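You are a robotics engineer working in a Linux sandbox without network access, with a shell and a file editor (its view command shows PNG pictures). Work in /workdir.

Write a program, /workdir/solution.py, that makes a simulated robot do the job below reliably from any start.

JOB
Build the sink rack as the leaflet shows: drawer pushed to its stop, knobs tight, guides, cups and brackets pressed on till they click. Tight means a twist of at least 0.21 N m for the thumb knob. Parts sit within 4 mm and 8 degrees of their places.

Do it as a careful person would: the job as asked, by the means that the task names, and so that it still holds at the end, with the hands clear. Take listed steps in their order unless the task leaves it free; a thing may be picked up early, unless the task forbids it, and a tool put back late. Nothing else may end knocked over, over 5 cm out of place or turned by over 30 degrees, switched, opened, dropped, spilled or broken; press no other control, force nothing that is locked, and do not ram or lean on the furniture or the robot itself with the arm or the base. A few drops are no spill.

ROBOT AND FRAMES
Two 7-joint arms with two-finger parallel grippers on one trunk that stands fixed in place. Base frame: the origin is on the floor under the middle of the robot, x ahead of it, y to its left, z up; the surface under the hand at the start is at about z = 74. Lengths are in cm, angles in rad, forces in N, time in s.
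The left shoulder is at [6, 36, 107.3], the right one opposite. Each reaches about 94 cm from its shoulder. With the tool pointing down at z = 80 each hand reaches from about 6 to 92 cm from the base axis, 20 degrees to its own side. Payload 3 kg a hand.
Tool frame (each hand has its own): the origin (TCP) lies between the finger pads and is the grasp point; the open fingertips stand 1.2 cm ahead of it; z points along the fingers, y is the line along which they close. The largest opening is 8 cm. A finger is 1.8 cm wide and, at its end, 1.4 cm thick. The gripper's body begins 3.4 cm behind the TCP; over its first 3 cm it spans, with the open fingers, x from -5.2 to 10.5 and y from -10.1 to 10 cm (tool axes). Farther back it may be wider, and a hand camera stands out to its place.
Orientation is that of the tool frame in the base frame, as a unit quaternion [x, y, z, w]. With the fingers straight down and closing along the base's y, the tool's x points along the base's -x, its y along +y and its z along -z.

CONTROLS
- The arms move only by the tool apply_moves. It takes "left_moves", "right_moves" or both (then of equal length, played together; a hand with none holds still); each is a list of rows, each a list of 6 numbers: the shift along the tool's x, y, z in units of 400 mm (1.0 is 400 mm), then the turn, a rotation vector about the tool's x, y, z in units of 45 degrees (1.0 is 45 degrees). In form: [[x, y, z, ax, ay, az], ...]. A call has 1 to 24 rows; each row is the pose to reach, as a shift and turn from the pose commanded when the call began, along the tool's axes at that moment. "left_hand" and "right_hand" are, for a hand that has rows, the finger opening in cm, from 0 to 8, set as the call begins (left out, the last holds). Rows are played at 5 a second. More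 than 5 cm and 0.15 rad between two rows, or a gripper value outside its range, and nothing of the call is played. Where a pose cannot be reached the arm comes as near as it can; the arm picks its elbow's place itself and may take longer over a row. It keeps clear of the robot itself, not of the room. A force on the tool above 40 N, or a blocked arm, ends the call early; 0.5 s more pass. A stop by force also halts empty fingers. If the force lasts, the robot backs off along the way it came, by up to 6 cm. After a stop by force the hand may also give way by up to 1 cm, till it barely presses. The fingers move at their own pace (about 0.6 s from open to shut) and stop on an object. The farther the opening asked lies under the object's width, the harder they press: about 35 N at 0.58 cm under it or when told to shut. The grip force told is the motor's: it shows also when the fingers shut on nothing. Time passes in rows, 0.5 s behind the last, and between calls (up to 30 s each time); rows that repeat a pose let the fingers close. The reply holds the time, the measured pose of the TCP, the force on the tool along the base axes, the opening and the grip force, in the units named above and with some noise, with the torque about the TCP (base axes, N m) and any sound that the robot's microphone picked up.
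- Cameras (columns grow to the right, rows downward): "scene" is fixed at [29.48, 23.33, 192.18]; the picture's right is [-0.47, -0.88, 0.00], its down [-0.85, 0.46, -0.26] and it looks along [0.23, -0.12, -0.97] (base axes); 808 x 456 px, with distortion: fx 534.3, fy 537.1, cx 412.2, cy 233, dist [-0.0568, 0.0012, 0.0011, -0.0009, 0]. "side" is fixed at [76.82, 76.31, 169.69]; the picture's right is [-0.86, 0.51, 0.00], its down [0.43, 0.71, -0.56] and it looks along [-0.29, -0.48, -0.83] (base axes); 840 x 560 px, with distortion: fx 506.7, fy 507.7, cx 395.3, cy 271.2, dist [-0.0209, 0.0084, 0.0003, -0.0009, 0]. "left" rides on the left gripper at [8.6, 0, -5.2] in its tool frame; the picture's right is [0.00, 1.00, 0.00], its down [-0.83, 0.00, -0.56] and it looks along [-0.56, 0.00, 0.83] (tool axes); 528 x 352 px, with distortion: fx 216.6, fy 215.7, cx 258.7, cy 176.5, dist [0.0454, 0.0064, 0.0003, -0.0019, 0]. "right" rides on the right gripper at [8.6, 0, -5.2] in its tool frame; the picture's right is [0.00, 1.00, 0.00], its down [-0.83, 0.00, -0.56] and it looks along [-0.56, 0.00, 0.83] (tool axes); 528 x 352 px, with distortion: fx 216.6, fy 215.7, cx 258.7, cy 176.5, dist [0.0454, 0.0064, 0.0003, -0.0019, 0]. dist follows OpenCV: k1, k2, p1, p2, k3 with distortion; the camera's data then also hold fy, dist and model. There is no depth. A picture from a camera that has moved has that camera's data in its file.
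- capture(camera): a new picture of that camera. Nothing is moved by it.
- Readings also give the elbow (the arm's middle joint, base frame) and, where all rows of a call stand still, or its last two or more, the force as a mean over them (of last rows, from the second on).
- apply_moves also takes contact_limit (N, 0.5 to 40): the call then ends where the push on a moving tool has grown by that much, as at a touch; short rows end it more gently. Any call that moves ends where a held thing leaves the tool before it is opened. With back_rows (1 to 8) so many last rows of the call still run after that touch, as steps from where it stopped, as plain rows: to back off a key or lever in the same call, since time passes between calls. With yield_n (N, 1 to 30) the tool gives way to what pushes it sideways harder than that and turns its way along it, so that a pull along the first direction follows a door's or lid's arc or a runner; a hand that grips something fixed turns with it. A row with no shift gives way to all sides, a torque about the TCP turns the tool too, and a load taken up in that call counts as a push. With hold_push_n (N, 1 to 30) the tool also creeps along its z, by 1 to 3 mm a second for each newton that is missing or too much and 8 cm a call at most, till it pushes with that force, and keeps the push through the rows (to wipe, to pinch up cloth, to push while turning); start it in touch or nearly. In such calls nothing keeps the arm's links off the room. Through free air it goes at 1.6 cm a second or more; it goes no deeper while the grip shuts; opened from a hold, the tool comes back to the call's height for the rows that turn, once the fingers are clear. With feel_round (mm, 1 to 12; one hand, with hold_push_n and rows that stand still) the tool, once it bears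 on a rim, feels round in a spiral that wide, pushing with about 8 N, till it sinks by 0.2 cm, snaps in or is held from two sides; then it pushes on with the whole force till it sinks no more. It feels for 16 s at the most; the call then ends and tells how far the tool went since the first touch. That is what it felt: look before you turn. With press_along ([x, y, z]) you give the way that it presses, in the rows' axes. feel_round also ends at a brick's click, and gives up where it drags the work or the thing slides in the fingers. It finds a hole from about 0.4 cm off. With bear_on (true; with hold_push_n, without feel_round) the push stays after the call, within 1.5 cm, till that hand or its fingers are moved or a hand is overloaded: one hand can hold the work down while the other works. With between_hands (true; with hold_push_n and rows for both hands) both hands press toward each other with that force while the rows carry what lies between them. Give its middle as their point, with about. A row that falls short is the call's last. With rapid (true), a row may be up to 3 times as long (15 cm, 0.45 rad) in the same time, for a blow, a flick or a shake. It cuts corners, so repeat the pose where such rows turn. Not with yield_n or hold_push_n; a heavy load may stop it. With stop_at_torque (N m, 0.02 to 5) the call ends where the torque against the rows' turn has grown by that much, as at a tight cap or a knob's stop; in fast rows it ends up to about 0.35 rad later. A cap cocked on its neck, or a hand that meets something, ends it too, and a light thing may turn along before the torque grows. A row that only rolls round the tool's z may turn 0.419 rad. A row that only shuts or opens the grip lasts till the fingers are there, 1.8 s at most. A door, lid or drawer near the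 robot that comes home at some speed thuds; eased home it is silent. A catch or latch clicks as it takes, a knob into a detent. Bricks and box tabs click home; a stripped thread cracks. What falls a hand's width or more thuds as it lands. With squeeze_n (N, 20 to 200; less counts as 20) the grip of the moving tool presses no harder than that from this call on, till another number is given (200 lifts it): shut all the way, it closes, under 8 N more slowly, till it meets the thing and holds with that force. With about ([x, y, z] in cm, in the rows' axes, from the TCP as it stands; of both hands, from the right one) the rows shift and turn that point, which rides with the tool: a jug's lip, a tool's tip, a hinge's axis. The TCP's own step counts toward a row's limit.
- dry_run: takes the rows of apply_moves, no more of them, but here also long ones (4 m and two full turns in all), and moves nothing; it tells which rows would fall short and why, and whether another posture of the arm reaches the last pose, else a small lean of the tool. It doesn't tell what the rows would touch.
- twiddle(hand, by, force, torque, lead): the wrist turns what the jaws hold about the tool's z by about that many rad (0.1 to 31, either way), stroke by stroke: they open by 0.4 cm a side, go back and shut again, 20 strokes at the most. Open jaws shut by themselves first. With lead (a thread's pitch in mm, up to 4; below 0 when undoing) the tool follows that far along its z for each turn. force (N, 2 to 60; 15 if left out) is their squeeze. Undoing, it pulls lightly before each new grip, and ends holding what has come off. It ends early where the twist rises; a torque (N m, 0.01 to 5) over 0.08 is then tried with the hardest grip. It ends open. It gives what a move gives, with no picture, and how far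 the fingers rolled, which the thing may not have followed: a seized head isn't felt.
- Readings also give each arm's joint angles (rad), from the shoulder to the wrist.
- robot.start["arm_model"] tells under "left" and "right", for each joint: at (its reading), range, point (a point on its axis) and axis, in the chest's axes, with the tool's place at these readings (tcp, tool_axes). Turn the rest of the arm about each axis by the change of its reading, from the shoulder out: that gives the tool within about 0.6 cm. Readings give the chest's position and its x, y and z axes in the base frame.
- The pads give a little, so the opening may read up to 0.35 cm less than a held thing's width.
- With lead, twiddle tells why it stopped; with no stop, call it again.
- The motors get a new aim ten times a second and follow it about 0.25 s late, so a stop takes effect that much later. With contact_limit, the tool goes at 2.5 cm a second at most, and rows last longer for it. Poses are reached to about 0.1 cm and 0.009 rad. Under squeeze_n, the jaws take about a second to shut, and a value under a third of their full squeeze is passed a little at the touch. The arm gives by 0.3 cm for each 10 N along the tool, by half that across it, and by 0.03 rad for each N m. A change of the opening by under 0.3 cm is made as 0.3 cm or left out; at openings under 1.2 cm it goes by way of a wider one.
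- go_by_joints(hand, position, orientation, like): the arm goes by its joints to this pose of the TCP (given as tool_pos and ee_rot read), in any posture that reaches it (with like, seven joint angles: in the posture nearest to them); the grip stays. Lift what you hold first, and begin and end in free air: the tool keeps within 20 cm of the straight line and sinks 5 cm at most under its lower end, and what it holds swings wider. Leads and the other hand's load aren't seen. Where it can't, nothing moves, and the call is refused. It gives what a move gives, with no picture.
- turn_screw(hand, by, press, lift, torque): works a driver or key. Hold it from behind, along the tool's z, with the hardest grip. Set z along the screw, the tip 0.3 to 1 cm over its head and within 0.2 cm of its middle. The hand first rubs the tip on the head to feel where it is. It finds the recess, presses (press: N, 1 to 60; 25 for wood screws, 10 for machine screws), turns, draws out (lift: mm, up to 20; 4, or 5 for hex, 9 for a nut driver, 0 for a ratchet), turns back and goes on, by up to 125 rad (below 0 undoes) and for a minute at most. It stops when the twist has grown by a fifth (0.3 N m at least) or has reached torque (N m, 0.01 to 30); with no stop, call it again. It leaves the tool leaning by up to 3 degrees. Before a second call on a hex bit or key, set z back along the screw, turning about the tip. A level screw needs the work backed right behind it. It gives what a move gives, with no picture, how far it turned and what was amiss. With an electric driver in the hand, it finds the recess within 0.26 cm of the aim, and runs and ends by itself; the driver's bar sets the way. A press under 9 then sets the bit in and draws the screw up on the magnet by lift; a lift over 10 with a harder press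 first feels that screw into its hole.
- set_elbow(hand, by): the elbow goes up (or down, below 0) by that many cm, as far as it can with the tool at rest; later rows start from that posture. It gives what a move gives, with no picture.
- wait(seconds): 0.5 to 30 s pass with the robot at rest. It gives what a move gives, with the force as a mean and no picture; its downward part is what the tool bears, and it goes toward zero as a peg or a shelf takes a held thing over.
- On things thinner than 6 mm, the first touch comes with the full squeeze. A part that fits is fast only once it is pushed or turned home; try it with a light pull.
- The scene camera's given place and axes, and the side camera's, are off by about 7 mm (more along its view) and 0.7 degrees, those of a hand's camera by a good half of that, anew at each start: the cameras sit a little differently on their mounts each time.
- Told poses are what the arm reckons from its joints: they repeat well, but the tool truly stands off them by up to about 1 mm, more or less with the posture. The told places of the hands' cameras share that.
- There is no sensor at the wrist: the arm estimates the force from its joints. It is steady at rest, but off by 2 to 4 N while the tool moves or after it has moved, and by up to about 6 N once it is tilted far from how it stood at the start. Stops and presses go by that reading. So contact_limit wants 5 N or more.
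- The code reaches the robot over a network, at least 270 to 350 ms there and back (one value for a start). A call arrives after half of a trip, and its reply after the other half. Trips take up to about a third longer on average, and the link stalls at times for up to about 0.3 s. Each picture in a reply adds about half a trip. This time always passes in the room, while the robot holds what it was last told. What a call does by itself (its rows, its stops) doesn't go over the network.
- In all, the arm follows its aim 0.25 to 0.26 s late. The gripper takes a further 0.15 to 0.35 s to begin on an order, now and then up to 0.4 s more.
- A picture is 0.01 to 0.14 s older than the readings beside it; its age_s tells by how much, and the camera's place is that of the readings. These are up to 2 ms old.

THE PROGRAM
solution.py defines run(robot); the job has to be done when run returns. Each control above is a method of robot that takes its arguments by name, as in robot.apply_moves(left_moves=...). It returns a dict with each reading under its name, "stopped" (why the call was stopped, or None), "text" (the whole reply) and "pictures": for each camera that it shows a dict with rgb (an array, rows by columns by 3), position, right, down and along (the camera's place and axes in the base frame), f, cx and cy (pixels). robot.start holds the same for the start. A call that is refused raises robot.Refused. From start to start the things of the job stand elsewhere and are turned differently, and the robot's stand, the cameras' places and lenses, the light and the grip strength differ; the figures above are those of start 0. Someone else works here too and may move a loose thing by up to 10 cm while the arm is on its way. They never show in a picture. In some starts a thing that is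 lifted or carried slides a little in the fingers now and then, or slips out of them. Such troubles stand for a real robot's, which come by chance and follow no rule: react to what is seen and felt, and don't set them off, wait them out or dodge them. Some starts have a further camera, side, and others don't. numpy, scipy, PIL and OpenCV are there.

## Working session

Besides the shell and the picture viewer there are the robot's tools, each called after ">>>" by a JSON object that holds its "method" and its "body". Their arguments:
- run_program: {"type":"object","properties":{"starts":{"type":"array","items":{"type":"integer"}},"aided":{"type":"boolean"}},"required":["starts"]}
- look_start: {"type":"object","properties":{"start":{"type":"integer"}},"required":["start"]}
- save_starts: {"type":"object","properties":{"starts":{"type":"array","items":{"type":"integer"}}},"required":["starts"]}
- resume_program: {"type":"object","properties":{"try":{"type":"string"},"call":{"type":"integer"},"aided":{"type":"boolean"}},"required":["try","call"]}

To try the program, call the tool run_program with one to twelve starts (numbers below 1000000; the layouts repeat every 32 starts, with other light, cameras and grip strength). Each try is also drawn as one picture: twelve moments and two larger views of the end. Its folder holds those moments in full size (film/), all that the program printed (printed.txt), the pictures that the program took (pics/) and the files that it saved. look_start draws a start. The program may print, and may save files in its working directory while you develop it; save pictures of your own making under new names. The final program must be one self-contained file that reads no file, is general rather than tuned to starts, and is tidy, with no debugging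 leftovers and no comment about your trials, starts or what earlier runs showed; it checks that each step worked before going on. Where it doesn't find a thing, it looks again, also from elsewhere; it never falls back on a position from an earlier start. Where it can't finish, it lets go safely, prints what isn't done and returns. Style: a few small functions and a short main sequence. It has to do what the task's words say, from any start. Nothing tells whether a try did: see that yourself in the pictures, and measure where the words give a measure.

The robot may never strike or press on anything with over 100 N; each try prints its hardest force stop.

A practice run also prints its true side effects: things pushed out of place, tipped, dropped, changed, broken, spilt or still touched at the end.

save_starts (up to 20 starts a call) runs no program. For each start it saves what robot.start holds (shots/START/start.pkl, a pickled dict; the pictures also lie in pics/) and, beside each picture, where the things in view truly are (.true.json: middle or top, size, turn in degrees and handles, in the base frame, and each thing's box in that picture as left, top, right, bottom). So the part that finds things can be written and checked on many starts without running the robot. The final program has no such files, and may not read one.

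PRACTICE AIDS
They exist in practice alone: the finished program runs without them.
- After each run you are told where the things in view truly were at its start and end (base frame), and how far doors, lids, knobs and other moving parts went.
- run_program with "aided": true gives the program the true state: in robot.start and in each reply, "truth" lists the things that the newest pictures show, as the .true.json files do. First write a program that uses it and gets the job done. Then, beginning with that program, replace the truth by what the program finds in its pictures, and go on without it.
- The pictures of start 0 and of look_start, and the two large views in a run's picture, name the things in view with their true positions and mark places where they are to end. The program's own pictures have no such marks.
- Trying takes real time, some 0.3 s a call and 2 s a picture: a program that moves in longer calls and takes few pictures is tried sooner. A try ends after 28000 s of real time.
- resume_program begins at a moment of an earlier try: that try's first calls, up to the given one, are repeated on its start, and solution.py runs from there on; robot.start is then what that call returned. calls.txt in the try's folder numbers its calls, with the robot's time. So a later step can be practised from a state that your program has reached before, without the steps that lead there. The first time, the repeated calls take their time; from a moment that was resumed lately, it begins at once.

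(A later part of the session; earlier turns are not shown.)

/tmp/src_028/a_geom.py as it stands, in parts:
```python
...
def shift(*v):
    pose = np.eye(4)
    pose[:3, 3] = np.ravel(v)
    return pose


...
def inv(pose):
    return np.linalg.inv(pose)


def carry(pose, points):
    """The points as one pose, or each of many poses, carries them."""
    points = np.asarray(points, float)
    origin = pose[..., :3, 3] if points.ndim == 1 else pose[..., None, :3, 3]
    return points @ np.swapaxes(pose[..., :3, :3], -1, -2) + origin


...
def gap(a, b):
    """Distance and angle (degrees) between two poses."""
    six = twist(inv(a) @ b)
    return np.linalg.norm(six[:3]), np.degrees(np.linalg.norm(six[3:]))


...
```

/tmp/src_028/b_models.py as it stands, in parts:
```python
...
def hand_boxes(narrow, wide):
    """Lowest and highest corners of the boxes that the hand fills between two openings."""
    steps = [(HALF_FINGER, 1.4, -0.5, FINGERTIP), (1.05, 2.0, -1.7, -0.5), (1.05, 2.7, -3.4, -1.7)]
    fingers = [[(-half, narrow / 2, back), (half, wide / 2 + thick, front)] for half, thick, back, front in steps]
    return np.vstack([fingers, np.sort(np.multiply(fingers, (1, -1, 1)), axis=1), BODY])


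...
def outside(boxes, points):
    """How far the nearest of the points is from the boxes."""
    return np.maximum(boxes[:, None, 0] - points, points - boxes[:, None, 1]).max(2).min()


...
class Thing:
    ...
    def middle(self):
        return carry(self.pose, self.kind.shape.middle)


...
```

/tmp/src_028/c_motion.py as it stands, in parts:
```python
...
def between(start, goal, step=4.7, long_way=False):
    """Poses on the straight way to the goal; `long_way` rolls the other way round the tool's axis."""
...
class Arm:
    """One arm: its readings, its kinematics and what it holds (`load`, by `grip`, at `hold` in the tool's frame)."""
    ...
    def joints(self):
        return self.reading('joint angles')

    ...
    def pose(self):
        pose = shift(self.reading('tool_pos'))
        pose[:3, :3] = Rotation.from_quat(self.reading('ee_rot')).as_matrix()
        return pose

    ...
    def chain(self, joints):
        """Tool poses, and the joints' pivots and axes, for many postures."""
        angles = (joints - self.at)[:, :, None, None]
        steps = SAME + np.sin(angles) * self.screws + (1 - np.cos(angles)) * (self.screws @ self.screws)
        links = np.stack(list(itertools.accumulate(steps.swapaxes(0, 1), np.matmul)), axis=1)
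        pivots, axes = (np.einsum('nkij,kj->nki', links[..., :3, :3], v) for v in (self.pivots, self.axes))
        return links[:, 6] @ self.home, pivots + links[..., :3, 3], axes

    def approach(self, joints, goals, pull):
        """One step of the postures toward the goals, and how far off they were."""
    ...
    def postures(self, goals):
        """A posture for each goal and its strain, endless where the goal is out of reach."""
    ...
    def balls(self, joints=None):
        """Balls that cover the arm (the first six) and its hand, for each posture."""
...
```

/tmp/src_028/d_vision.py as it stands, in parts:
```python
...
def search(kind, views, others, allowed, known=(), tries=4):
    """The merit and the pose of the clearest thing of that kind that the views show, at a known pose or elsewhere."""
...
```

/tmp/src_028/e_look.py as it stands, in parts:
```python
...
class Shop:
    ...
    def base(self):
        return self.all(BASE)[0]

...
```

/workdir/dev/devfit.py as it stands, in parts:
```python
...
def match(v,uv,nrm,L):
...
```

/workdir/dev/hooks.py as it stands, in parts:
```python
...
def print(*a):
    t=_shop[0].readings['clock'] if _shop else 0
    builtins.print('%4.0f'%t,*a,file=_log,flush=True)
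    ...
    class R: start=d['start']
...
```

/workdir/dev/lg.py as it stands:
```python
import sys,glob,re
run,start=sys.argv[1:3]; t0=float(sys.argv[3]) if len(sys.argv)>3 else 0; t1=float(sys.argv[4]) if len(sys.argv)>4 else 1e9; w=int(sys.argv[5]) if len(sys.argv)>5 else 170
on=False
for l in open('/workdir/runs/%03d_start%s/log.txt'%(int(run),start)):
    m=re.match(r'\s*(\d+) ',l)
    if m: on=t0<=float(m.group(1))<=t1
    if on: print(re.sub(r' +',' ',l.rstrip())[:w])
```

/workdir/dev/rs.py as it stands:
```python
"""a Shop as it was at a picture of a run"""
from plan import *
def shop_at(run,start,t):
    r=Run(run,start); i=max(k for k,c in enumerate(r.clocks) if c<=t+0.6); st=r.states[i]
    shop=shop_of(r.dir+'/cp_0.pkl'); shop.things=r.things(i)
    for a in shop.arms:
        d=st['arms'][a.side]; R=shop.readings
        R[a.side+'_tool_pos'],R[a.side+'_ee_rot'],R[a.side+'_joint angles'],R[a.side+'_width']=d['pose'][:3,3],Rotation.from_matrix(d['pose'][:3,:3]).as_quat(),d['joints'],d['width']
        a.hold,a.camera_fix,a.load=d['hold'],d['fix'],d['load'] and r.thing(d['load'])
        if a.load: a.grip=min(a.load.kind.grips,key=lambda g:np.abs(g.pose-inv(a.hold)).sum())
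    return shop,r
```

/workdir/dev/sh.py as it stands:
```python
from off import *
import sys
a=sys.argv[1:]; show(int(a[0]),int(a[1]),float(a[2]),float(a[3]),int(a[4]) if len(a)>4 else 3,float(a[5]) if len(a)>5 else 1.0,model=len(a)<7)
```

```bash
cd /workdir/dev; grep -E "^55[5-9] |^56[0-2] " ../runs/028_start81/trace.txt | cut -c1-300; python lg.py 28 77 2900 3130 200; python lg.py 28 74 2690 3300 200
```

```text
555 1200.7 apply_moves left 4 [64.95, -4.38, 97.28] [0.596, 0.752, -0.126, 0.251] [-0.456, 0.932, 1.168, 1.833, -0.937, 0.524, -0.278] [0.2, 0.0, 1.7] 3.42
556 1201.9 apply_moves left 2 [64.21, -2.72, 100.32] [0.596, 0.752, -0.126, 0.251] [-0.555, 0.899, 1.258, 1.887, -0.913, 0.564, -0.291] [1.4, 0.2, 2.0] 3.42
557 1205.2 apply_moves right 11 [66.66, -28.29, 92.09] [-0.66, 0.217, 0.275, 0.664] [-1.04, 1.196, 1.028, 1.751, 0.604, 1.23, -3.054] [-1.5, 2.9, 0.8] 1.51
558 1207.3 apply_moves left 6 [62.59, -1.61, 116.06] [0.596, 0.752, -0.126, 0.251] [-0.721, 0.789, 1.571, 1.812, -0.721, 0.838, -0.356] [-0.8, -0.1, 1.7] 3.42
559 1211.9 go_by_joints left 0 [58.66, -7.0, 116.02] [0.398, 0.607, -0.539, 0.428] [0.393, 0.164, 0.103, 2.0, 1.868, 1.054, -1.915] [0.4, -2.6, 2.7] 3.42
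560 1214.6 apply_moves left 9 [65.18, -12.34, 94.07] [0.401, 0.602, -0.538, 0.433] [0.436, 0.745, 0.082, 1.66, 1.969, 1.117, -2.196] [0.2, -0.8, 2.6] 8.01
561 1219.8 apply_moves left 20 [66.31, 34.92, 99.95] [0.675, 0.679, -0.206, 0.204] [0.188, 0.312, -0.356, 1.892, 0.752, 1.187, -2.098] [0.0, -0.8, 1.8] 8.01
2902 held right 2 4.25 [0.59 0.59] [ 0.03 0.02 0.03 -0.1 0.48 -0.24]
2906 options right inf 16.5 74
2906 meeting 8 6.8 [ 58. -26. 101.] [[0.07, 1.0, 0.02], [-0.17, -0.85, -0.5]]
2912 held right 2 4.25 [0.59 0.6 ] [ 0.02 -0. -0.07 0.03 -0.78 0.39]
2920 clasp left 2 1.95 33.2 [ 3.2 2.1 -0.7] -0.07
2924 held left 2 1.91 [0.64 0.63] [-0.02 -0.03 -0. -0.02 0.37 -0.34]
2928 options left inf 13.0 47
2928 meeting 8 6.7 [ 67. -17. 96.] [[-0.34, -0.89, -0.3], [0.41, 0.89, -0.22]]
2935 held left 2 1.91 [0.62 0.62] [-0.08 -0.01 0.04 -0.32 -0.16 0.03]
2942 clasp right 4.3 4.25 32.9 [-5.3 -1.8 -2.6] -0.03
2947 held right 2 4.25 [0.52 0.51] [ 0.14 0.02 -0.02 -0.42 -0.25 -0.02]
2951 options right inf 16.5 74
2951 meeting 8 6.6 [ 59. -29. 100.] [[0.17, 0.98, 0.06], [-0.37, -0.78, -0.5]]
2960 held right 2 4.25 [0.52 0.52] [ 0.02 -0.01 0.03 0.86 0.55 0.17]
2967 clasp left 2 1.91 33.5 [ 1.6 0.9 -2.5] 0.01
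2972 held left 2 1.91 [0.58 0.58] [-0.1 -0.04 -0.01 0.7 -0.3 0.09]
2976 put down bracket [61.3 36.9 75.4]
2990 touch [1.69 0.33] [ 0.8 -0.3 0.6] ose now lies on the row's line, as far along as the tool got
2994 that grip on the bracket does not take it to its place
3007 find rack 3 1.36 [0.02 0.04]
3007 rack 3 0.65 [ 0.01 -0.01 -0.05 -0.19 -0.11 -0.03]
3018 inspect bracket [63. 36.7 75.1] 2 1.16 [0.2 0.4]
3018 pick bracket [63. 36.9 75.2] left [-0.9 0. 0.8] 1.1 0.7 9.2 0.4 0.9 [ 0.05 0.27 -0.96]
3026 front 1.32
3026 shift [0.02 0.29]
3031 touch [0.69 0.93] [-0.3 0.8 1.1] mething outside); the commanded pose is now the measured one
3032 clasp left 1.1 2.5 0.1 [-0.4 -0.1 -0.7] 0.71
3035 the left hand did not get hold of the bracket
3057 find rack 3 1.29 [0.35 1.45]
3057 rack 3 0.62 [-0. 0. 0.01 0.14 -0.02 0. ]
3068 inspect bracket [63. 36.9 75.1] 2 1.23 [0.1 2.7]
3068 pick bracket [63.1 37. 75.2] left [-0.9 0. 0.8] 1.1 0.7 9.2 0.4 0.9 [ 0.04 0.27 -0.96]
3073 front 1.29
3073 shift [0.03 0.22]
3076 touch [2.69 0.94] [ 0.5 -1. 0.3] mething outside); the commanded pose is now the measured one
3077 clasp left 1.1 2.54 0.1 [ 0.1 -0.2 -1.2] 2.85
3080 the left hand did not get hold of the bracket
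3094 find rack 3 1.28 [0.07 0.02]
3094 rack 3 0.59 [ 0. -0. -0.02 -0.08 0.02 -0.01]
3112 inspect bracket [63.1 37. 75.2] 2 1.21 [0. 0.2]
3112 pick bracket [63.1 37. 75.2] left [-0.8 0. 0.8] 1.1 0.7 9.5 0.0 0.9 [-0.09 0.04 -1. ]
3116 front 1.31
3116 shift [0.04 0.12]
3123 clasp left 1.1 1.09 32.4 [ 1. -0.3 1.2] -0.0
3126 held left 1 1.09 [0. 0.] [-0.03 -0.03 -0.02 0.79 0.22 0.25]
3126 options left inf 9.5 16
3126 meeting 8 5.4 [ 71. -22. 92.] [[0.73, -0.22, -0.65], [-0.07, 0.92, -0.39]]
2690 touch [0.51 0.32] [-1. -3.9 1.1] ose now lies on the row's line, as far along as the tool got
2690 height [-0.02 0.03 0.31]
2694 touch [0.33 0.25] [ 0.3 -3.8 -1. ] ose now lies on the row's line, as far along as the tool got
2694 height [ 0.02 -0.04 0.13]
2697 SOUND heard: snap
2697 press 15.0 {} heard: snap | stops so far: 1
2697 height [ 0.01 -0.05 0.01]
2706 rack 2 0.52 [ 0.01 0.02 -0.06 0.12 -0.03 -0.2 ]
2706 check bracket 1.17 3 [-0.06 0.03 -0.01 0.32 -0.3 0.96] 0.09 1.1
2708 CHECKPOINT 13 975
2722 inspect bracket [ 45.7 -24.3 75.2] 2 1.0 [0. 0.1]
2722 drag bracket [ 45.7 -24.3 75.2] [-2. -3.5 0. ] [-0. 0. -1.]
2735 front 1.37
2735 shift [0.03 0.29]
2767 inspect bracket [ 45.7 -24.3 75.2] 2 1.11 [0. 0.3]
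2767 drag bracket [ 45.7 -24.3 75.2] [-2. 3.5 0. ] [-0. -0. -1.]
2780 front 1.19
2780 shift [0.03 0.35]
2787 touch [0.59 0.36] [ 1.4 -0.2 0.3] ose now lies on the row's line, as far along as the tool got
2791 press 7 {} stops so far: 1
2815 inspect bracket [ 43.8 -21.1 75.2] 2 1.36 [1.9 0.4]
2815 pick bracket [ 44.6 -22.8 75.2] left [-1.6 1.6 -0.6] 4.3 0.7 13.1 4.7 0.18 [ 0.5 0.08 -0.86]
2829 front 1.27
2829 shift [0.01 0.24]
2839 clasp left 4.3 4.24 38.1 [ 1.4 0.8 -0.6] -0.21
2842 held left 1 4.24 [0.65 0.64] [ 0.03 -0.01 -0. -0.21 -0.06 0.26]
2842 options left inf 8.3 4
2842 meeting 8 5.1 [ 59. -16. 88.] [[-0.11, -0.66, -0.74], [-0.29, 0.74, -0.61]]
2854 the bracket has left the left hand
2880 find rack 3 1.19 [0.07 0.3 ]
2880 rack 3 0.59 [-0. 0. 0.04 -0.08 0.04 -0.02]
2913 gather bracket 1.33 [ 57.7 -14.2 75.2]
2932 inspect bracket [ 57.7 -14.2 75.2] 2 1.1 [0.1 0.9]
2943 inspect bracket [ 57.7 -14.2 75.2] 2 1.18 [0. 0.1]
2943 drag bracket [ 57.7 -14.2 75.2] [-1.9 -0.5 0. ] [-0. 0. -1.]
2959 front 1.21
2959 shift [0.02 0.06]
2966 touch [0.54 0.25] [-0.5 0.5 -0.6] ose now lies on the row's line, as far along as the tool got
2969 press 7 {} stops so far: 1
2991 inspect bracket [ 56.1 -14.5 75.2] 2 1.11 [0.7 0.8]
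2991 drag bracket [ 56.8 -14.6 75.2] [-1.4 -1.4 0. ] [-0. 0. -1.]
3007 front 1.23
3007 shift [0.03 0.29]
3014 touch [0.56 0.19] [1.3 0.4 0.6] ose now lies on the row's line, as far along as the tool got
3016 press 7 {} stops so far: 1
3044 inspect bracket [ 55.4 -16. 75.2] 2 1.1 [1. 2.1]
3044 drag bracket [ 56.4 -15.8 75.2] [ 2.8 -2.8 0. ] [-0. 0. -1.]
3061 front 1.18
3061 shift [0.03 0.29]
3069 touch [0.56 0.09] [-0.5 -0.3 1.1] ose now lies on the row's line, as far along as the tool got
3073 press 7 {} stops so far: 1
3095 inspect bracket [ 59.3 -18.6 75.2] 2 1.01 [ 4.4 14.1]
3103 inspect bracket [ 57. -15. 75.2] 2 1.25 [0.1 1.3]
3124 inspect bracket [ 56.9 -15. 75.2] 3 1.05 [0. 0.4]
3124 drag bracket [ 56.9 -15. 75.2] [-2.3 -8.7 0. ] [-0. -0. -1.]
3138 front 1.19
3138 shift [0.03 0.32]
3145 touch [0.57 0.4 ] [-0.3 -0.1 0.1] ose now lies on the row's line, as far along as the tool got
3149 STOP 1138 stopped in row 15 (left hand): the force on the tool passed its limit at 40 N (the readings are from after the stop); the commanded pose is now the me
3149 press 7 {} stops so far: 2, the hardest at 40 N | stopped in row 15 (left hand): the force on the tool passed its limit at 40 N (the readings are from after the stop)
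3171 inspect bracket [ 55.9 -18.3 75.2] 2 0.99 [3.3 0.9]
3180 inspect bracket [ 56.8 -15.1 75.2] 2 1.29 [0.1 0.8]
3200 inspect bracket [ 56.8 -15.2 75.2] 3 1.08 [0. 0.2]
3200 pick bracket [ 56.8 -15.2 75.2] left [0. 0. 1.] 1.1 0.7 inf 0.0 0.45 [-0.53 -0.85 -0. ]
3200 there is no way to take the bracket
3214 find rack 3 1.26 [0.03 0.01]
3214 rack 3 0.59 [ 0.01 -0. -0.03 -0.08 0.03 -0.01]
3232 inspect bracket [ 56.8 -15.2 75.2] 2 0.94 [0. 0.5]
3241 inspect cup [ 48.4 -16.4 77.9] 2 1.08 [0.1 0. ]
3241 pick cup [ 48.5 -16.4 77.9] left [0. 0. 0.6] 1.1 0.7 0.0 0.0 0.45 [ 0. -0. -1.]
3250 front 1.15
3250 shift [0.02 0.31]
3256 clasp left 1.1 1.06 37.6 [ 1.4 -0.4 0.2] 0.02
3260 held left 1 1.06 [0.59 0.48] [ 0.01 -0.01 0.04 -0.01 -0.9 0.11]
3260 put down cup [61.1 41.7 80.4]
3277 touch [1.82 0.25] [ 0.7 -0.4 -1. ] ose now lies on the row's line, as far along as the tool got
3294 inspect bracket [ 56.8 -15.1 75.2] 2 0.97 [0.1 0.3]
3294 pick bracket [ 56.8 -15.2 75.2] left [1. 0. 0.8] 1.1 0.7 14.7 0.9 0.9 [ 0.19 0.47 -0.86]
```

```bash
cd /workdir/dev; grep -c "" ../runs/028_start77/trace.txt; awk '$2>3018 && $2<3082' ../runs/028_start77/trace.txt | cut -c1-260; python sh.py 28 77 3012 3120 4 0.7; cp ../v/a.png ../v/b.png; python sh.py 28 81 1198 1240 4 0.7
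```

```text
920
1093 3018.5 apply_moves left 17 [62.7, 35.68, 81.0] [0.707, 0.708, 0.0, -0.001] [0.658, 0.609, -0.628, 2.114, 0.623, 0.609, -1.983] [1.0, -0.3, 0.3] 7.96
1095 3024.8 apply_moves left 21 [60.58, 34.74, 83.35] [-0.491, 0.86, 0.105, 0.091] [1.285, 0.986, -1.166, 2.183, 0.976, 0.747, 0.546] [-1.0, 0.2, 0.3] 7.96
1096 3026.2 apply_moves left 3 [60.61, 34.69, 82.02] [-0.488, 0.862, 0.109, 0.086] [1.26, 1.002, -1.134, 2.168, 0.981, 0.742, 0.546] [-1.4, -1.0, 0.9] 7.96
1098 3028.8 apply_moves left 3 [61.0, 35.62, 79.2] [-0.491, 0.86, 0.104, 0.093] [1.192, 1.031, -1.058, 2.145, 1.037, 0.679, 0.518] [1.6, 0.1, 0.9] 2.5
1099 3031.1 apply_moves left 8 [61.26, 36.35, 76.83] [-0.491, 0.86, 0.101, 0.095] [1.141, 1.068, -1.007, 2.119, 1.091, 0.646, 0.483] [-0.3, 0.8, 1.1] 2.5
1100 3032.2 apply_moves left 1 [61.17, 36.19, 76.95] [-0.491, 0.86, 0.101, 0.094] [1.148, 1.065, -1.009, 2.122, 1.087, 0.646, 0.485] [-0.4, -0.1, -0.7] 2.5
1101 3033.4 apply_moves left 2 [61.18, 36.19, 76.95] [-0.491, 0.86, 0.101, 0.095] [1.147, 1.065, -1.009, 2.121, 1.087, 0.646, 0.485] [-0.4, 0.0, -0.8] 2.5
1102 3035.4 apply_moves left 6 [60.63, 34.66, 81.97] [-0.489, 0.861, 0.11, 0.09] [1.265, 1.007, -1.134, 2.169, 0.986, 0.737, 0.548] [0.1, 0.9, -0.6] 2.5
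1103 3037.5 apply_moves left 6 [60.64, 34.68, 96.49] [-0.489, 0.861, 0.109, 0.091] [1.47, 0.883, -1.489, 2.178, 0.75, 0.967, 0.607] [-0.9, -1.6, -0.5] 2.5
1104 3040.9 apply_moves left 13 [55.34, 3.18, 107.99] [-0.495, 0.86, -0.062, -0.108] [1.744, 0.66, -1.515, 1.831, 0.904, 1.452, 1.059] [0.9, 0.6, -1.0] 8.0
1106 3045.9 apply_moves right 18 [40.02, -52.2, 112.03] [0.001, 1.0, 0.0, 0.001] [-0.307, -0.571, -0.119, 2.494, -0.068, 1.215, -0.38] [0.6, 1.5, -1.5] 4.95
1107 3047.5 apply_moves left 4 [55.46, 3.24, 116.02] [-0.495, 0.86, -0.062, -0.108] [1.74, 0.609, -1.587, 1.677, 0.838, 1.599, 1.134] [1.3, 1.2, -1.6] 8.0
1108 3051.2 go_by_joints left 0 [47.12, 10.64, 116.0] [0.257, 0.959, -0.03, 0.117] [0.487, -0.38, 0.061, 2.307, 0.019, 0.97, 0.016] [1.7, 1.5, -0.4] 8.0
1109 3053.1 apply_moves left 5 [47.04, 10.66, 104.63] [0.256, 0.959, -0.031, 0.116] [0.48, -0.272, 0.073, 2.51, 0.019, 0.661, 0.019] [0.9, -0.7, 0.8] 8.0
1111 3057.0 apply_moves left 13 [59.94, 11.06, 106.87] [0.866, 0.5, -0.001, -0.003] [0.475, 0.145, -0.044, 1.888, 0.005, 1.114, -1.665] [0.2, 0.7, 0.3] 8.0
1113 3063.0 apply_moves left 14 [62.03, 35.99, 80.91] [0.866, 0.5, 0.003, -0.001] [0.171, 0.483, -0.159, 2.173, 0.148, 0.49, -2.196] [-0.7, -1.4, -0.9] 8.0
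1115 3068.3 apply_moves left 20 [63.97, 37.23, 80.9] [0.0, 1.0, -0.003, -0.001] [0.51, 0.599, -0.517, 2.073, 0.529, 0.6, -0.38] [0.1, -0.4, 0.6] 8.0
1117 3072.9 apply_moves left 13 [60.85, 34.68, 82.05] [-0.508, 0.85, 0.11, 0.086] [1.037, 0.721, -0.909, 2.201, 0.536, 0.552, 0.864] [-2.6, -0.6, 0.9] 8.0
1119 3075.1 apply_moves left 3 [61.06, 35.64, 79.06] [-0.51, 0.849, 0.108, 0.086] [0.955, 0.773, -0.827, 2.18, 0.583, 0.496, 0.833] [-0.5, -0.9, 0.1] 2.54
1120 3076.4 apply_moves left 7 [61.3, 35.78, 78.87] [-0.514, 0.847, 0.102, 0.09] [0.941, 0.773, -0.817, 2.178, 0.593, 0.48, 0.831] [0.5, -1.0, 0.3] 2.54
1121 3077.4 apply_moves left 1 [61.26, 35.62, 79.01] [-0.513, 0.848, 0.102, 0.09] [0.946, 0.77, -0.819, 2.178, 0.59, 0.482, 0.831] [0.1, -0.2, -1.2] 2.54
1122 3078.6 apply_moves left 2 [61.26, 35.64, 79.01] [-0.513, 0.848, 0.103, 0.09] [0.946, 0.77, -0.819, 2.178, 0.59, 0.482, 0.831] [0.2, -0.1, -1.1] 2.54
1123 3080.2 apply_moves left 4 [60.87, 34.72, 81.95] [-0.512, 0.848, 0.108, 0.085] [1.028, 0.716, -0.899, 2.201, 0.531, 0.546, 0.873] [0.7, -1.3, -1.2] 2.54
```

View /workdir/v/b.png

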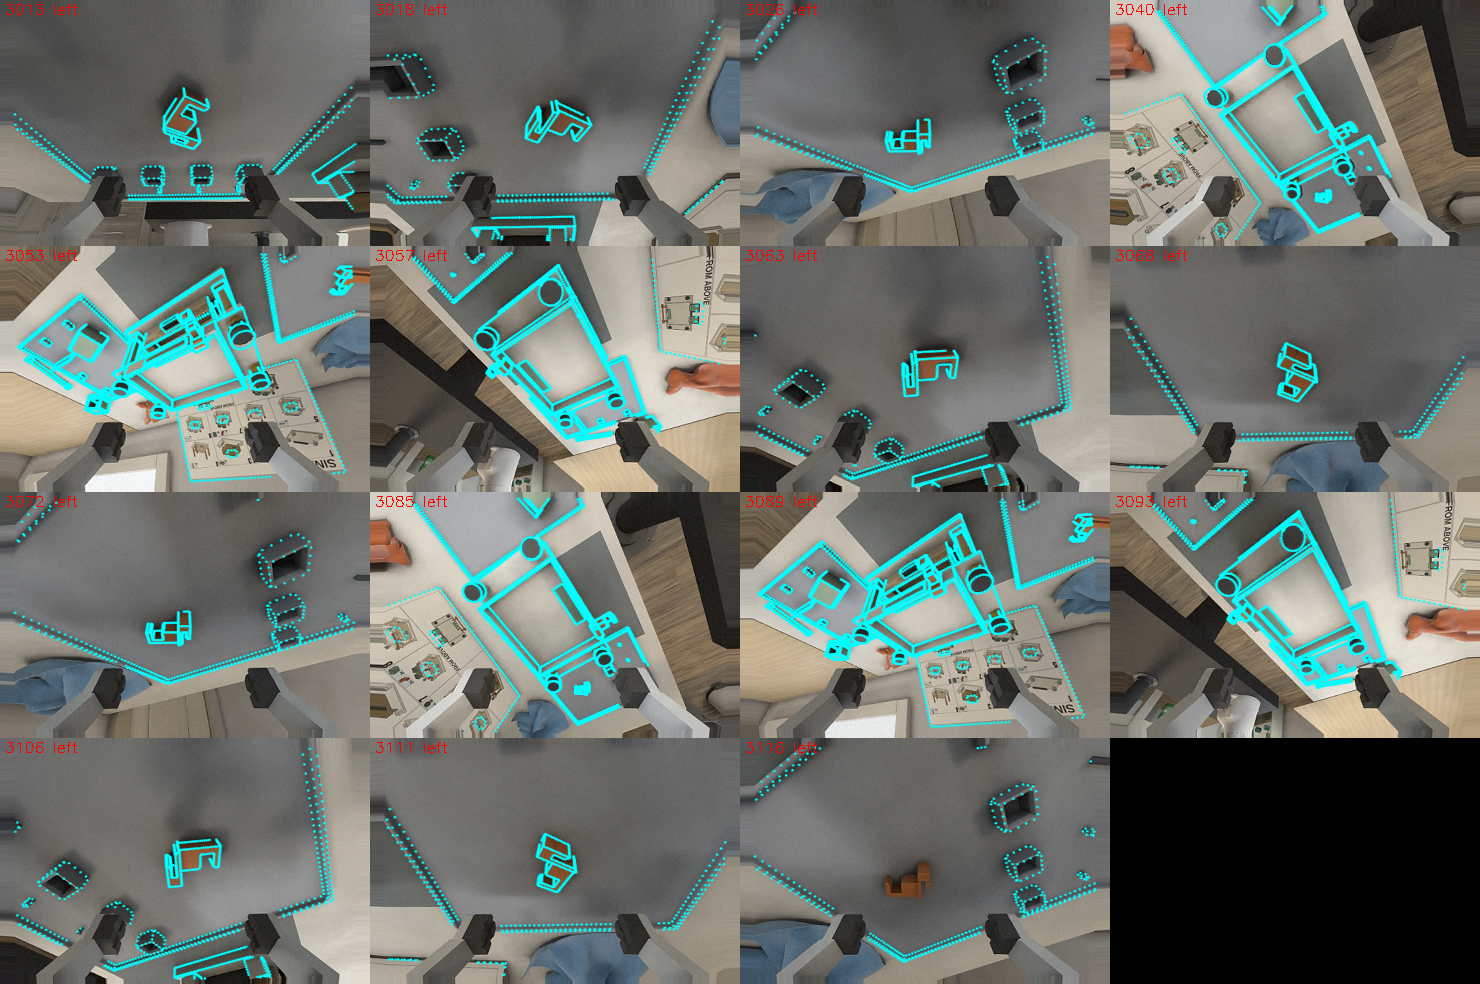

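View /workdir/v/a.png

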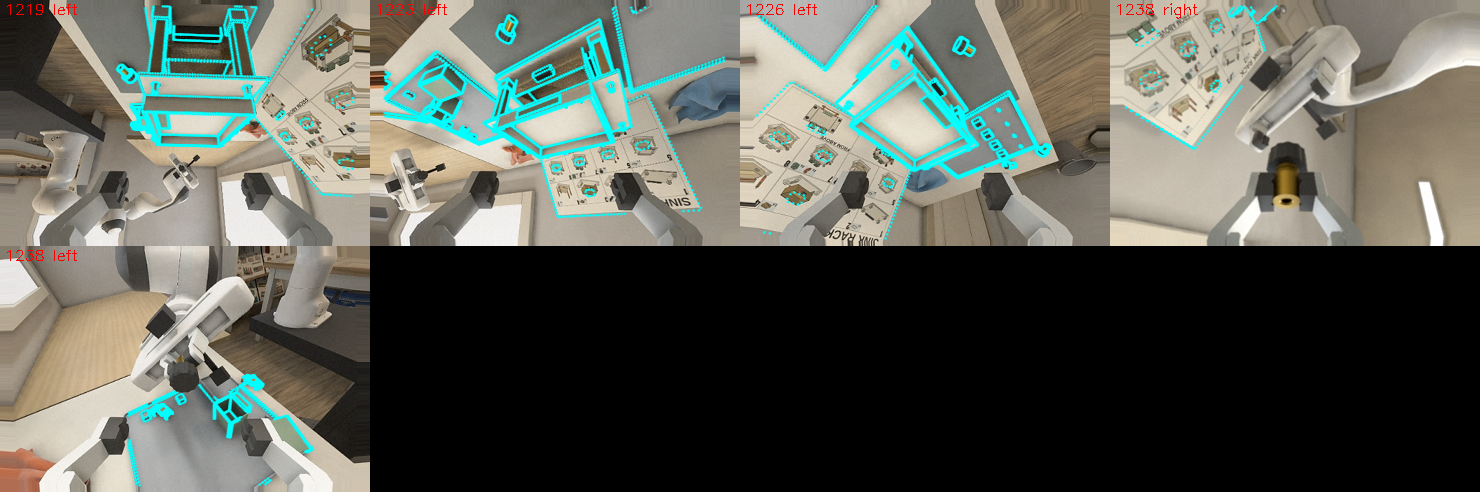

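```bash
cd /workdir/dev; cat > blk.py <<'E'
from rs import *
import re,ast
def at(run,start,call):
    line=[l for l in open('/workdir/runs/%03d_start%d/trace.txt'%(run,start)) if l.startswith('%d '%call)][0]
    t=float(line.split()[1]); side=line.split()[3]; L=[ast.literal_eval(x) for x in re.findall(r'\[.*?\]',line)]
    shop,r=shop_at(run,start,t); R=shop.readings
    R[side+'_tool_pos'],R[side+'_ee_rot'],R[side+'_joint angles']=L[:3]
    return shop,[a for a in shop.arms if a.side==side][0]
if __name__=='__main__':
  for run,start,call in [(28,77,1099),(28,77,1120),(28,81,560),(28,74,494)]:
    shop,arm=at(run,start,call); b=arm.balls()[0]
    print(start,call,'base',shop.base.middle.round(1), 'joints',arm.joints)
    for k,ball in enumerate(b):
        d=[(np.linalg.norm(carry(t.pose,t.kind.shape.points)-ball[:3],axis=1).min()-ball[3],t.kind.name) for t in shop.things]
        if min(d)[0]<3: print('  ball',k,ball.round(1),round(min(d)[0],1),min(d)[1])
    d=[(outside(hand_boxes(0,8),carry(inv(arm.pose)@t.pose,t.kind.shape.points)),t.kind.name) for t in shop.things]
    print('  hand',sorted(d)[:2])
    j,s=arm.postures(arm.pose[None]); print('  easy',j.round(2),s)
    tools,piv,ax=arm.chain(arm.joints[None]); print('  pivots',piv[0].round(1).tolist())
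E
python blk.py
```

```text
77 1099 base [58.3  5.3 75.9] joints [ 1.14  1.07 -1.01  2.12  1.09  0.65  0.48]
  ball 1 [55.7 21.6 93.9  6. ] -0.6 knob
  ball 10 [64.1 34.4 77.8  2.6] 0.0 bracket
  ball 11 [61.1 36.1 78.1  2.6] -0.7 bracket
  ball 12 [58.1 37.8 78.4  2.6] 0.8 bracket
  ball 13 [56.8 28.  81.5  3.4] 2.9 tray
  hand [(np.float64(-0.5946212879123276), 'bracket'), (np.float64(2.3144821031157985), 'tray')]
  easy [[ 0.24  0.57 -0.22  2.19 -0.44  0.37  1.5 ]] [0.07]
  pivots [[6.0, 36.0, 107.3], [6.0, 36.0, 107.3], [17.5, 10.8, 122.5], [24.8, 11.8, 118.6], [52.5, 26.5, 95.0], [52.5, 26.5, 95.0], [60.6, 33.8, 86.5]]
77 1120 base [58.   5.4 75.9] joints [ 0.94  0.77 -0.82  2.18  0.59  0.48  0.83]
  ball 1 [53.4 22.6 96.3  6. ] 0.9 knob
  ball 10 [64.3 33.9 79.9  2.6] 2.1 bracket
  ball 11 [61.2 35.5 80.1  2.6] 1.4 bracket
  ball 12 [58.1 37.1 80.4  2.6] 2.2 bracket
  hand [(np.float64(1.4333796507797645), 'bracket'), (np.float64(3.180056753203143), 'tray')]
  easy [[ 0.21  0.52 -0.18  2.19 -0.44  0.44  1.55]] [0.06]
  pivots [[6.0, 36.0, 107.3], [6.0, 36.0, 107.3], [19.0, 18.1, 129.9], [26.2, 18.4, 126.0], [51.8, 28.2, 97.8], [51.8, 28.2, 97.8], [60.8, 33.2, 88.5]]
81 560 base [68.3 19.3 75.9] joints [ 0.44  0.74  0.08  1.66  1.97  1.12 -2.2 ]
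  ball 15 [63.3  8.5 95.1  6.5] -1.5 shelf
  hand [(np.float64(1.9318077099476412), 'shelf'), (np.float64(3.1765080122104656), 'post')]
  easy [[ 0.24  0.78  0.33  1.65  1.86  1.   -2.23]] [0.89]
  pivots [[6.0, 36.0, 107.3], [6.0, 36.0, 107.3], [25.4, 27.0, 130.5], [30.6, 23.8, 125.0], [58.1, 7.4, 102.2], [58.1, 7.4, 102.2], [64.3, -2.4, 94.7]]
74 494 base [58.4 13.7 75.9] joints [-0.11  1.29  1.02  1.56 -0.64 -0.08 -2.26]
  ball 0 [59.8  4.6 92.   6. ] -4.6 shelf
  ball 2 [ 50.3  10.8 100.    8.5] 0.8 shelf
  hand [(np.float64(3.65336542253646), 'shelf'), (np.float64(3.8898610817713646), 'post')]
  easy [[-0.11  1.29  1.02  1.55 -0.65 -0.08 -2.25]] [inf]
  pivots [[6.0, 36.0, 107.3], [6.0, 36.0, 107.3], [36.2, 39.3, 116.0], [38.1, 32.5, 111.8], [55.5, 1.5, 94.9], [55.5, 1.5, 94.9], [64.4, -9.0, 96.8]]
```

```bash
cd /workdir/dev; cat > drift.py <<'E'
from rs import *
import re,ast
import plan as P
def mk(L):
    T=shift(L[0]); T[:3,:3]=Rotation.from_quat(L[1]).as_matrix(); return T
res={}
allj=[]
for start in (77,81,34):
    shop,r=shop_at(28,start,400); last={}
    for line in open('/workdir/runs/028_start%d/trace.txt'%start):
        w=line.split(); side=w[3]; L=[ast.literal_eval(x) for x in re.findall(r'\[.*?\]',line)]
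        arm=[a for a in shop.arms if a.side==side][0]; allj.append(L[2][2])
        if side in last and w[2]=='apply_moves' and 8<=int(w[4])<=20 and gap(mk(last[side]),mk(L))[1]>25 and gap(mk(last[side]),mk(L))[1]<150:
            poses=between(mk(last[side]),mk(L),3.5)
            for pulls in ((0,0,0),(0.1,0,0),(0.25,0,0),(0.5,0,0)):
                j=np.array(last[side][2])[None]
                for p in poses:
                    for pull in pulls:
                        j,m=arm.approach(j,p[None],pull); j=np.clip(j,*arm.limits.T)
                res.setdefault(pulls,[]).append((j[0,2],L[2][2],last[side][2][2],abs(j[0,6]-L[2][6])))
        last[side]=L
for k,v in res.items():
    v=np.array(v); v=v[v[:,3]<2]; e=np.abs(v[:,0]-v[:,1]); print(k,len(v),np.percentile(e,[50,75,90,97]).round(2),'none',np.percentile(np.abs(v[:,1]-v[:,2]),[50,75,90,97]).round(2))
print(np.percentile(np.abs(allj),[50,75,90,97]))
E
python drift.py
```

```text
(0, 0, 0) 380 [0.01 0.02 0.04 0.09] none [0.24 0.36 0.44 0.64]
(0.1, 0, 0) 380 [0.04 0.06 0.09 0.13] none [0.24 0.36 0.44 0.64]
(0.25, 0, 0) 380 [0.09 0.15 0.21 0.27] none [0.24 0.36 0.44 0.64]
(0.5, 0, 0) 380 [0.17 0.28 0.37 0.47] none [0.24 0.36 0.44 0.64]
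[0.4  0.69 1.01 1.36]
```

```bash
cd /workdir/dev; cat > drift2.py <<'E'
from rs import *
import re,ast,sys
G=Arm.approach.__globals__
G['POSTURE_PULL']=np.zeros(7)
def mk(L):
    T=shift(L[0]); T[:3,:3]=Rotation.from_quat(L[1]).as_matrix(); return T
res={}
for start in (77,81,34,74,73):
    shop,r=shop_at(28,start,400); last={}
    for line in open('/workdir/runs/028_start%d/trace.txt'%start):
        w=line.split(); side=w[3]; L=[ast.literal_eval(x) for x in re.findall(r'\[.*?\]',line)]
        arm=[a for a in shop.arms if a.side==side][0]
        if side in last and w[2]=='apply_moves' and 8<=int(w[4])<=20 and gap(mk(last[side]),mk(L))[1]>25 and gap(mk(last[side]),mk(L))[1]<150:
            poses=between(mk(last[side]),mk(L),3.5)
            jj=np.array(L[2]); margin=np.minimum(jj-arm.limits[:,0],arm.limits[:,1]-jj).min()
            if margin>0.4: last[side]=L; continue
            for pulls in ((0,0,0),(0.1,0,0),(0.5,0,0),(1,1,0)):
                j=np.array(last[side][2])[None]; worst=0
                for p in poses:
                    for pull in pulls:
                        j,m=arm.approach(j,p[None],pull); j=np.clip(j,*arm.limits.T)
                    worst=max(worst,m[0])
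                res.setdefault(pulls,[]).append((j[0,2],L[2][2],last[side][2][2],abs(j[0,6]-L[2][6]),worst))
        last[side]=L
for k,v in res.items():
    v=np.array(v); v=v[v[:,3]<2]; e=np.abs(v[:,0]-v[:,1]); print(k,len(v),np.percentile(e,[50,75,90,97]).round(2),'miss>1',(v[:,4]>1).sum(),'miss>3',(v[:,4]>3).sum())
E
python drift2.py
```

```text
(0, 0, 0) 65 [0.02 0.04 0.15 0.24] miss>1 2 miss>3 1
(0.1, 0, 0) 65 [0.02 0.04 0.14 0.23] miss>1 2 miss>3 1
(0.5, 0, 0) 65 [0.02 0.04 0.13 0.2 ] miss>1 2 miss>3 0
(1, 1, 0) 65 [0.02 0.04 0.08 0.2 ] miss>1 1 miss>3 0
```

```bash
cd /workdir/dev; python sh.py 28 74 2935 3200 5 0.58
```

```text
(no output)
```

View /workdir/v/a.png

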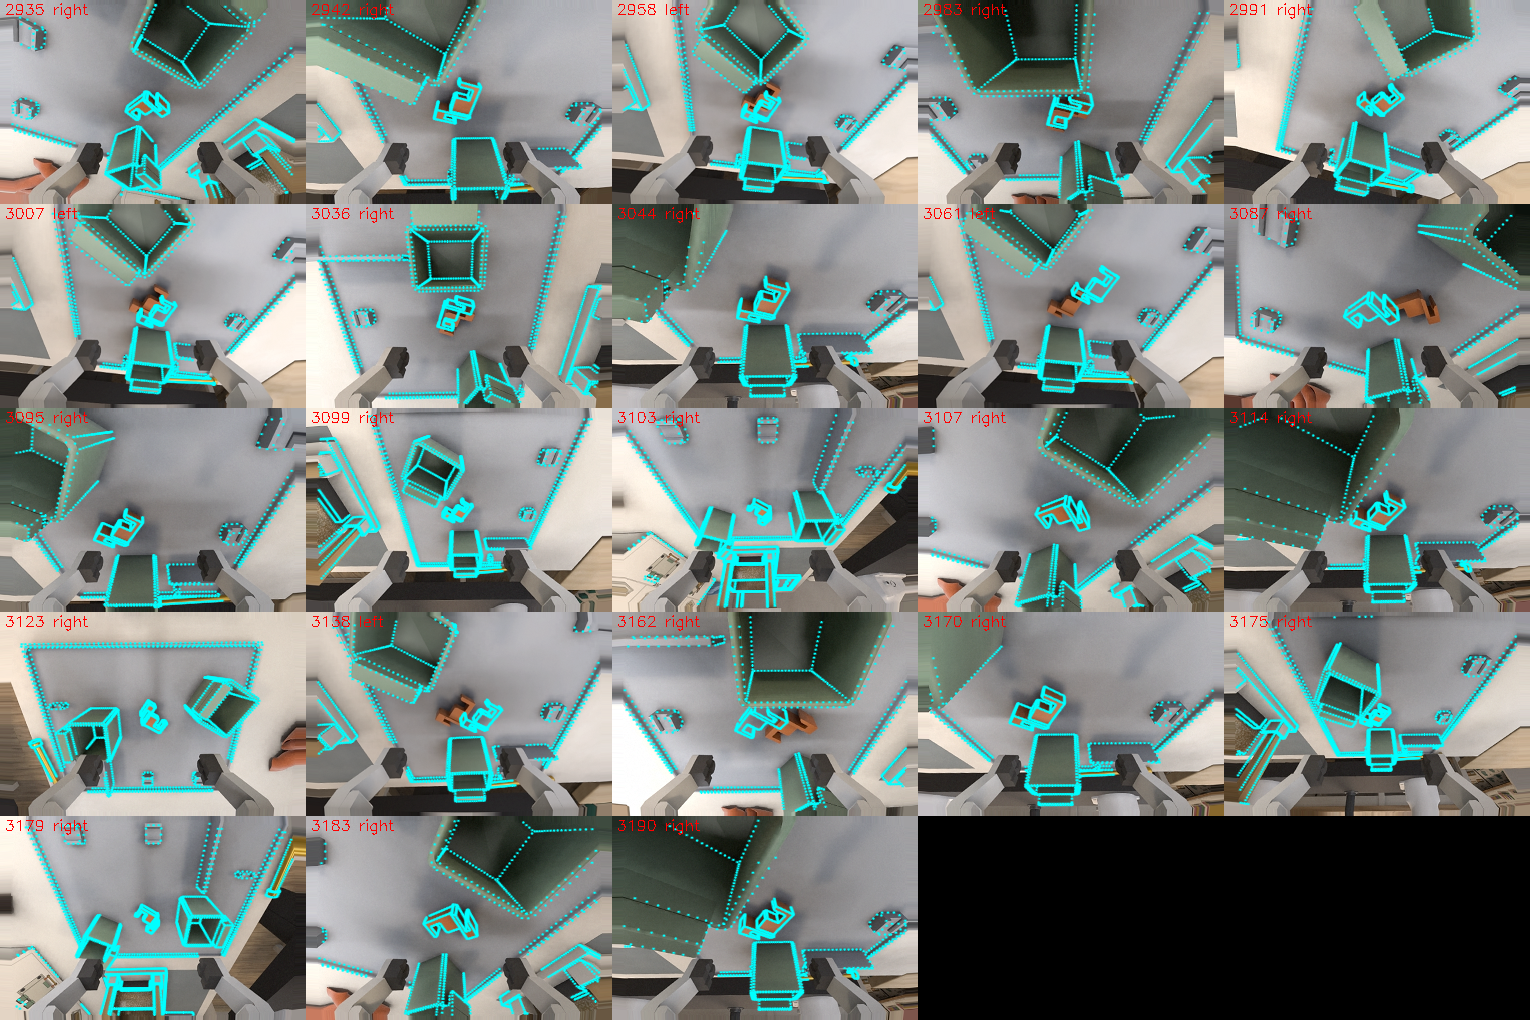

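```bash
cd /workdir/dev; cat > drags.py <<'E'
import glob,re,numpy as np
def vec(s): return np.array([float(x) for x in s.split()])
for f in sorted(glob.glob('/workdir/runs/02[3-9]_start*/log.txt')+glob.glob('/workdir/runs/03*_start*/log.txt')):
    L=open(f).read().split('\n')
    for i,l in enumerate(L):
        m=re.match(r' *(\d+) drag (\w+) \[(.*?)\] \[(.*?)\] \[(.*?)\]',l)
        if not m: continue
        p,w,z=vec(m[3]),vec(m[4]),vec(m[5]); pressed=False; stop=''; q=None; seen=False; touch=''
        for k in L[i+1:i+25]:
            if ' press 7' in k and not seen: pressed=True; stop='STOP' if 'stopped' in k else ''
            if ' touch ' in k and not seen: touch=re.search(r'\[(.*?)\]',k)[1].split()[0]
            if ' inspect '+m[2] in k: seen=True
            n=re.match(r' *\d+ (?:drag|pick) %s \[(.*?)\]'%m[2],k)
            if n and seen: q=vec(n[1]); break
        d=None if q is None else (q-p)@w/np.linalg.norm(w)
        print(f.split('/')[3],m[1],m[2],'z',p[2],'way %.0f'%np.linalg.norm(w),'lean %.2f'%z[2],'pressed' if pressed else 'MISSED',touch,stop,d if d is None else 'got %.1f'%d)
E
python drags.py
```

```text
023_start33 352 guide z 74.5 way 6 lean -1.00 pressed 0.44  got 5.6
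023_start33 504 guide z 74.5 way 17 lean -1.00 pressed 0.47  got 15.6
023_start37 530 guide z 75.6 way 2 lean -1.00 pressed 0.79  got 1.1
023_start41 274 cup z 76.4 way 4 lean -0.94 pressed 0.59  got 4.0
023_start43 1150 post z 75.8 way 2 lean -1.00 pressed 0.54  got 2.0
023_start43 1272 post z 75.7 way 4 lean -0.94 pressed 0.38  got 3.2
023_start43 1297 post z 75.6 way 2 lean -1.00 pressed 0.62  got 3.0
023_start43 1328 post z 75.9 way 2 lean -1.00 pressed 0.45  got 1.9
023_start44 912 guide z 74.9 way 2 lean -1.00 pressed 0.56 STOP got 0.2
023_start44 937 guide z 74.9 way 2 lean -1.00 pressed 0.56 STOP got 0.1
023_start44 963 guide z 74.9 way 2 lean -1.00 MISSED   got 0.0
023_start44 979 guide z 74.9 way 2 lean -1.00 pressed 0.54 STOP got 0.2
023_start44 1004 guide z 74.9 way 2 lean -1.00 pressed 0.53 STOP got 0.0
023_start44 1051 guide z 74.9 way 2 lean -1.00 MISSED   got 0.0
023_start44 1071 guide z 74.9 way 2 lean -1.00 pressed 0.57 STOP got 0.1
023_start44 1098 guide z 74.9 way 2 lean -0.94 pressed 0.55 STOP got 0.1
023_start44 1123 guide z 74.9 way 2 lean -1.00 pressed 0.55 STOP got 0.2
023_start44 1152 guide z 74.9 way 2 lean -1.00 pressed 0.53 STOP got 0.0
023_start44 1224 guide z 74.9 way 2 lean -1.00 pressed 0.6 STOP got 0.1
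023_start44 1250 guide z 74.9 way 2 lean -1.00 pressed 0.55  got 0.8
024_start42 2281 bracket z 75.1 way 2 lean -1.00 pressed 0.61  got 1.1
024_start50 390 guide z 74.5 way 2 lean -1.00 pressed 0.58  got 1.8
024_start50 560 guide z 74.5 way 2 lean -1.00 pressed 0.55  got 2.0
024_start66 941 post z 74.8 way 9 lean -0.94 pressed 0.56  got 8.4
024_start66 969 post z 74.8 way 2 lean -1.00 pressed 0.56  got 1.8
025_start48 357 guide z 74.5 way 2 lean -0.82 pressed 0.48  got 2.0
025_start48 487 guide z 74.5 way 2 lean -0.82 pressed 0.47  got 2.1
025_start52 482 guide z 74.8 way 4 lean -1.00 pressed 0.56  got 1.2
025_start52 527 guide z 74.7 way 2 lean -1.00 pressed 0.6  got 1.2
025_start52 554 guide z 74.8 way 2 lean -1.00 pressed 0.59  got 0.8
025_start52 2407 bracket z 74.8 way 2 lean -1.00 pressed 0.57  got 1.7
025_start53 323 cup z 76.5 way 4 lean -0.82 MISSED   got 0.1
025_start53 342 cup z 76.4 way 9 lean -0.82 pressed 0.4  got 9.4
025_start54 454 cup z 77.1 way 2 lean -1.00 pressed 0.52  got 0.3
025_start54 702 guide z 74.5 way 4 lean -1.00 pressed 0.58  got 3.9
025_start54 732 guide z 74.5 way 4 lean -1.00 pressed 0.59  got 3.7
025_start55 572 guide z 74.5 way 2 lean -0.94 pressed 0.48  got 1.8
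025_start57 354 cup z 76.9 way 2 lean -1.00 pressed 0.6  got 0.2
025_start57 404 cup z 76.8 way 2 lean -1.00 pressed 0.61  got 0.3
025_start57 519 cup z 76.9 way 4 lean -1.00 pressed 0.58  got 0.2
025_start57 767 cup z 76.8 way 4 lean -1.00 pressed 0.63  got 0.2
025_start57 819 cup z 76.8 way 4 lean -1.00 pressed 0.58  got 0.3
025_start57 876 cup z 76.8 way 2 lean -1.00 pressed 0.64  got 0.4
025_start57 898 cup z 76.8 way 2 lean -1.00 pressed 0.62  got 0.1
025_start57 1340 cup z 76.8 way 2 lean -1.00 pressed 0.62  got 0.2
025_start57 1384 cup z 76.8 way 2 lean -1.00 pressed 0.56  got 0.3
025_start57 1411 cup z 76.9 way 2 lean -1.00 pressed 0.52  got 0.3
025_start57 1439 cup z 76.8 way 2 lean -1.00 pressed 0.56  got 0.2
025_start60 2290 bracket z 74.8 way 2 lean -0.82 pressed 0.67  got 0.5
025_start60 2314 bracket z 74.8 way 4 lean -0.82 MISSED   got 0.0
025_start60 2338 bracket z 74.8 way 2 lean -0.82 pressed 0.68  got 2.4
025_start76 808 guide z 74.9 way 2 lean -1.00 pressed 0.56 STOP got 0.0
025_start76 832 guide z 74.9 way 2 lean -1.00 pressed 0.57  got 0.9
025_start76 859 guide z 74.9 way 2 lean -1.00 MISSED   got 0.0
025_start76 898 guide z 74.9 way 2 lean -1.00 MISSED   got 0.1
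025_start76 947 guide z 74.9 way 2 lean -1.00 pressed 0.59 STOP got 0.2
025_start76 984 guide z 74.9 way 2 lean -1.00 pressed 0.56  got 0.9
025_start76 1022 guide z 74.8 way 2 lean -1.00 pressed 0.57 STOP got 0.1
027_start62 488 guide z 74.9 way 2 lean -1.00 pressed 0.6  got 1.2
027_start65 331 guide z 74.5 way 6 lean -1.00 pressed 0.37 STOP got 1.9
027_start65 522 guide z 74.5 way 17 lean -1.00 pressed 0.48  got 16.1
027_start67 1049 post z 74.8 way 6 lean -0.94 pressed 0.53  got 6.0
027_start72 940 post z 74.8 way 2 lean -0.82 pressed 0.49  got 2.2
027_start72 2122 knob z 75.9 way 2 lean -0.94 pressed 0.52  got 2.0
027_start72 2444 knob z 75.9 way 13 lean -0.82 pressed 0.55  got 13.2
027_start80 384 guide z 74.4 way 13 lean -0.82 pressed 0.56  got 12.5
027_start80 571 guide z 74.5 way 2 lean -0.82 pressed 0.6  got 1.9
027_start85 333 cup z 76.4 way 6 lean -0.82 pressed 0.43  got 6.1
027_start92 2524 bracket z 74.8 way 2 lean -0.82 pressed 0.56  got 0.4
027_start92 2556 bracket z 74.7 way 9 lean -0.82 MISSED   got -0.0
027_start92 2892 bracket z 74.8 way 4 lean -0.82 pressed 0.55  got 1.4
028_start29 2121 knob z 75.4 way 2 lean -0.94 MISSED   got -0.0
028_start29 2179 knob z 75.4 way 2 lean -0.94 pressed 0.27  got 0.8
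028_start29 2198 knob z 75.4 way 2 lean -0.82 pressed 0.39  got 0.9
028_start29 2427 knob z 75.2 way 2 lean -0.94 MISSED   got 0.1
028_start29 2562 knob z 75.2 way 2 lean -0.94 pressed 0.32  got 1.2
028_start29 2585 knob z 75.2 way 2 lean -0.82 pressed 0.41  got 1.7
028_start29 2607 knob z 75.4 way 2 lean -0.82 pressed 0.39  got 1.3
028_start29 2714 knob z 75.1 way 2 lean -0.82 pressed 0.41  got 1.6
028_start29 2809 knob z 75.2 way 2 lean -0.82 pressed 0.45  got 0.7
028_start29 2887 knob z 75.4 way 2 lean -0.82 pressed 0.38  got 0.2
028_start29 2958 knob z 75.2 way 2 lean -1.00 pressed 0.39  got 1.5
028_start73 299 cup z 76.5 way 4 lean -0.94 pressed 0.49  got 4.0
028_start74 2722 bracket z 75.2 way 4 lean -1.00 MISSED   got 0.0
028_start74 2767 bracket z 75.2 way 4 lean -1.00 pressed 0.59  got 1.8
028_start74 2943 bracket z 75.2 way 2 lean -1.00 pressed 0.54  got 1.0
028_start74 2991 bracket z 75.2 way 2 lean -1.00 pressed 0.56  got 1.1
028_start74 3044 bracket z 75.2 way 4 lean -1.00 pressed 0.56  got -0.2
028_start74 3124 bracket z 75.2 way 9 lean -1.00 pressed 0.57 STOP got 0.2
028_start81 499 guide z 74.5 way 2 lean -0.94 pressed 0.51  got -0.5
028_start81 531 guide z 74.8 way 2 lean -1.00 pressed 0.54  got 1.6
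028_start81 636 guide z 74.4 way 2 lean -0.94 pressed 0.47  got 2.0
028_start82 392 guide z 74.5 way 2 lean -1.00 pressed 0.54  got 1.9
028_start82 439 guide z 74.5 way 2 lean -1.00 pressed 0.45  got 1.8
028_start82 687 guide z 74.5 way 2 lean -1.00 pressed 0.45  got 2.1
028_start84 543 guide z 74.9 way 4 lean -1.00 pressed 0.55  got 1.0
028_start84 611 guide z 74.8 way 4 lean -1.00 pressed 0.56  got 2.0
```

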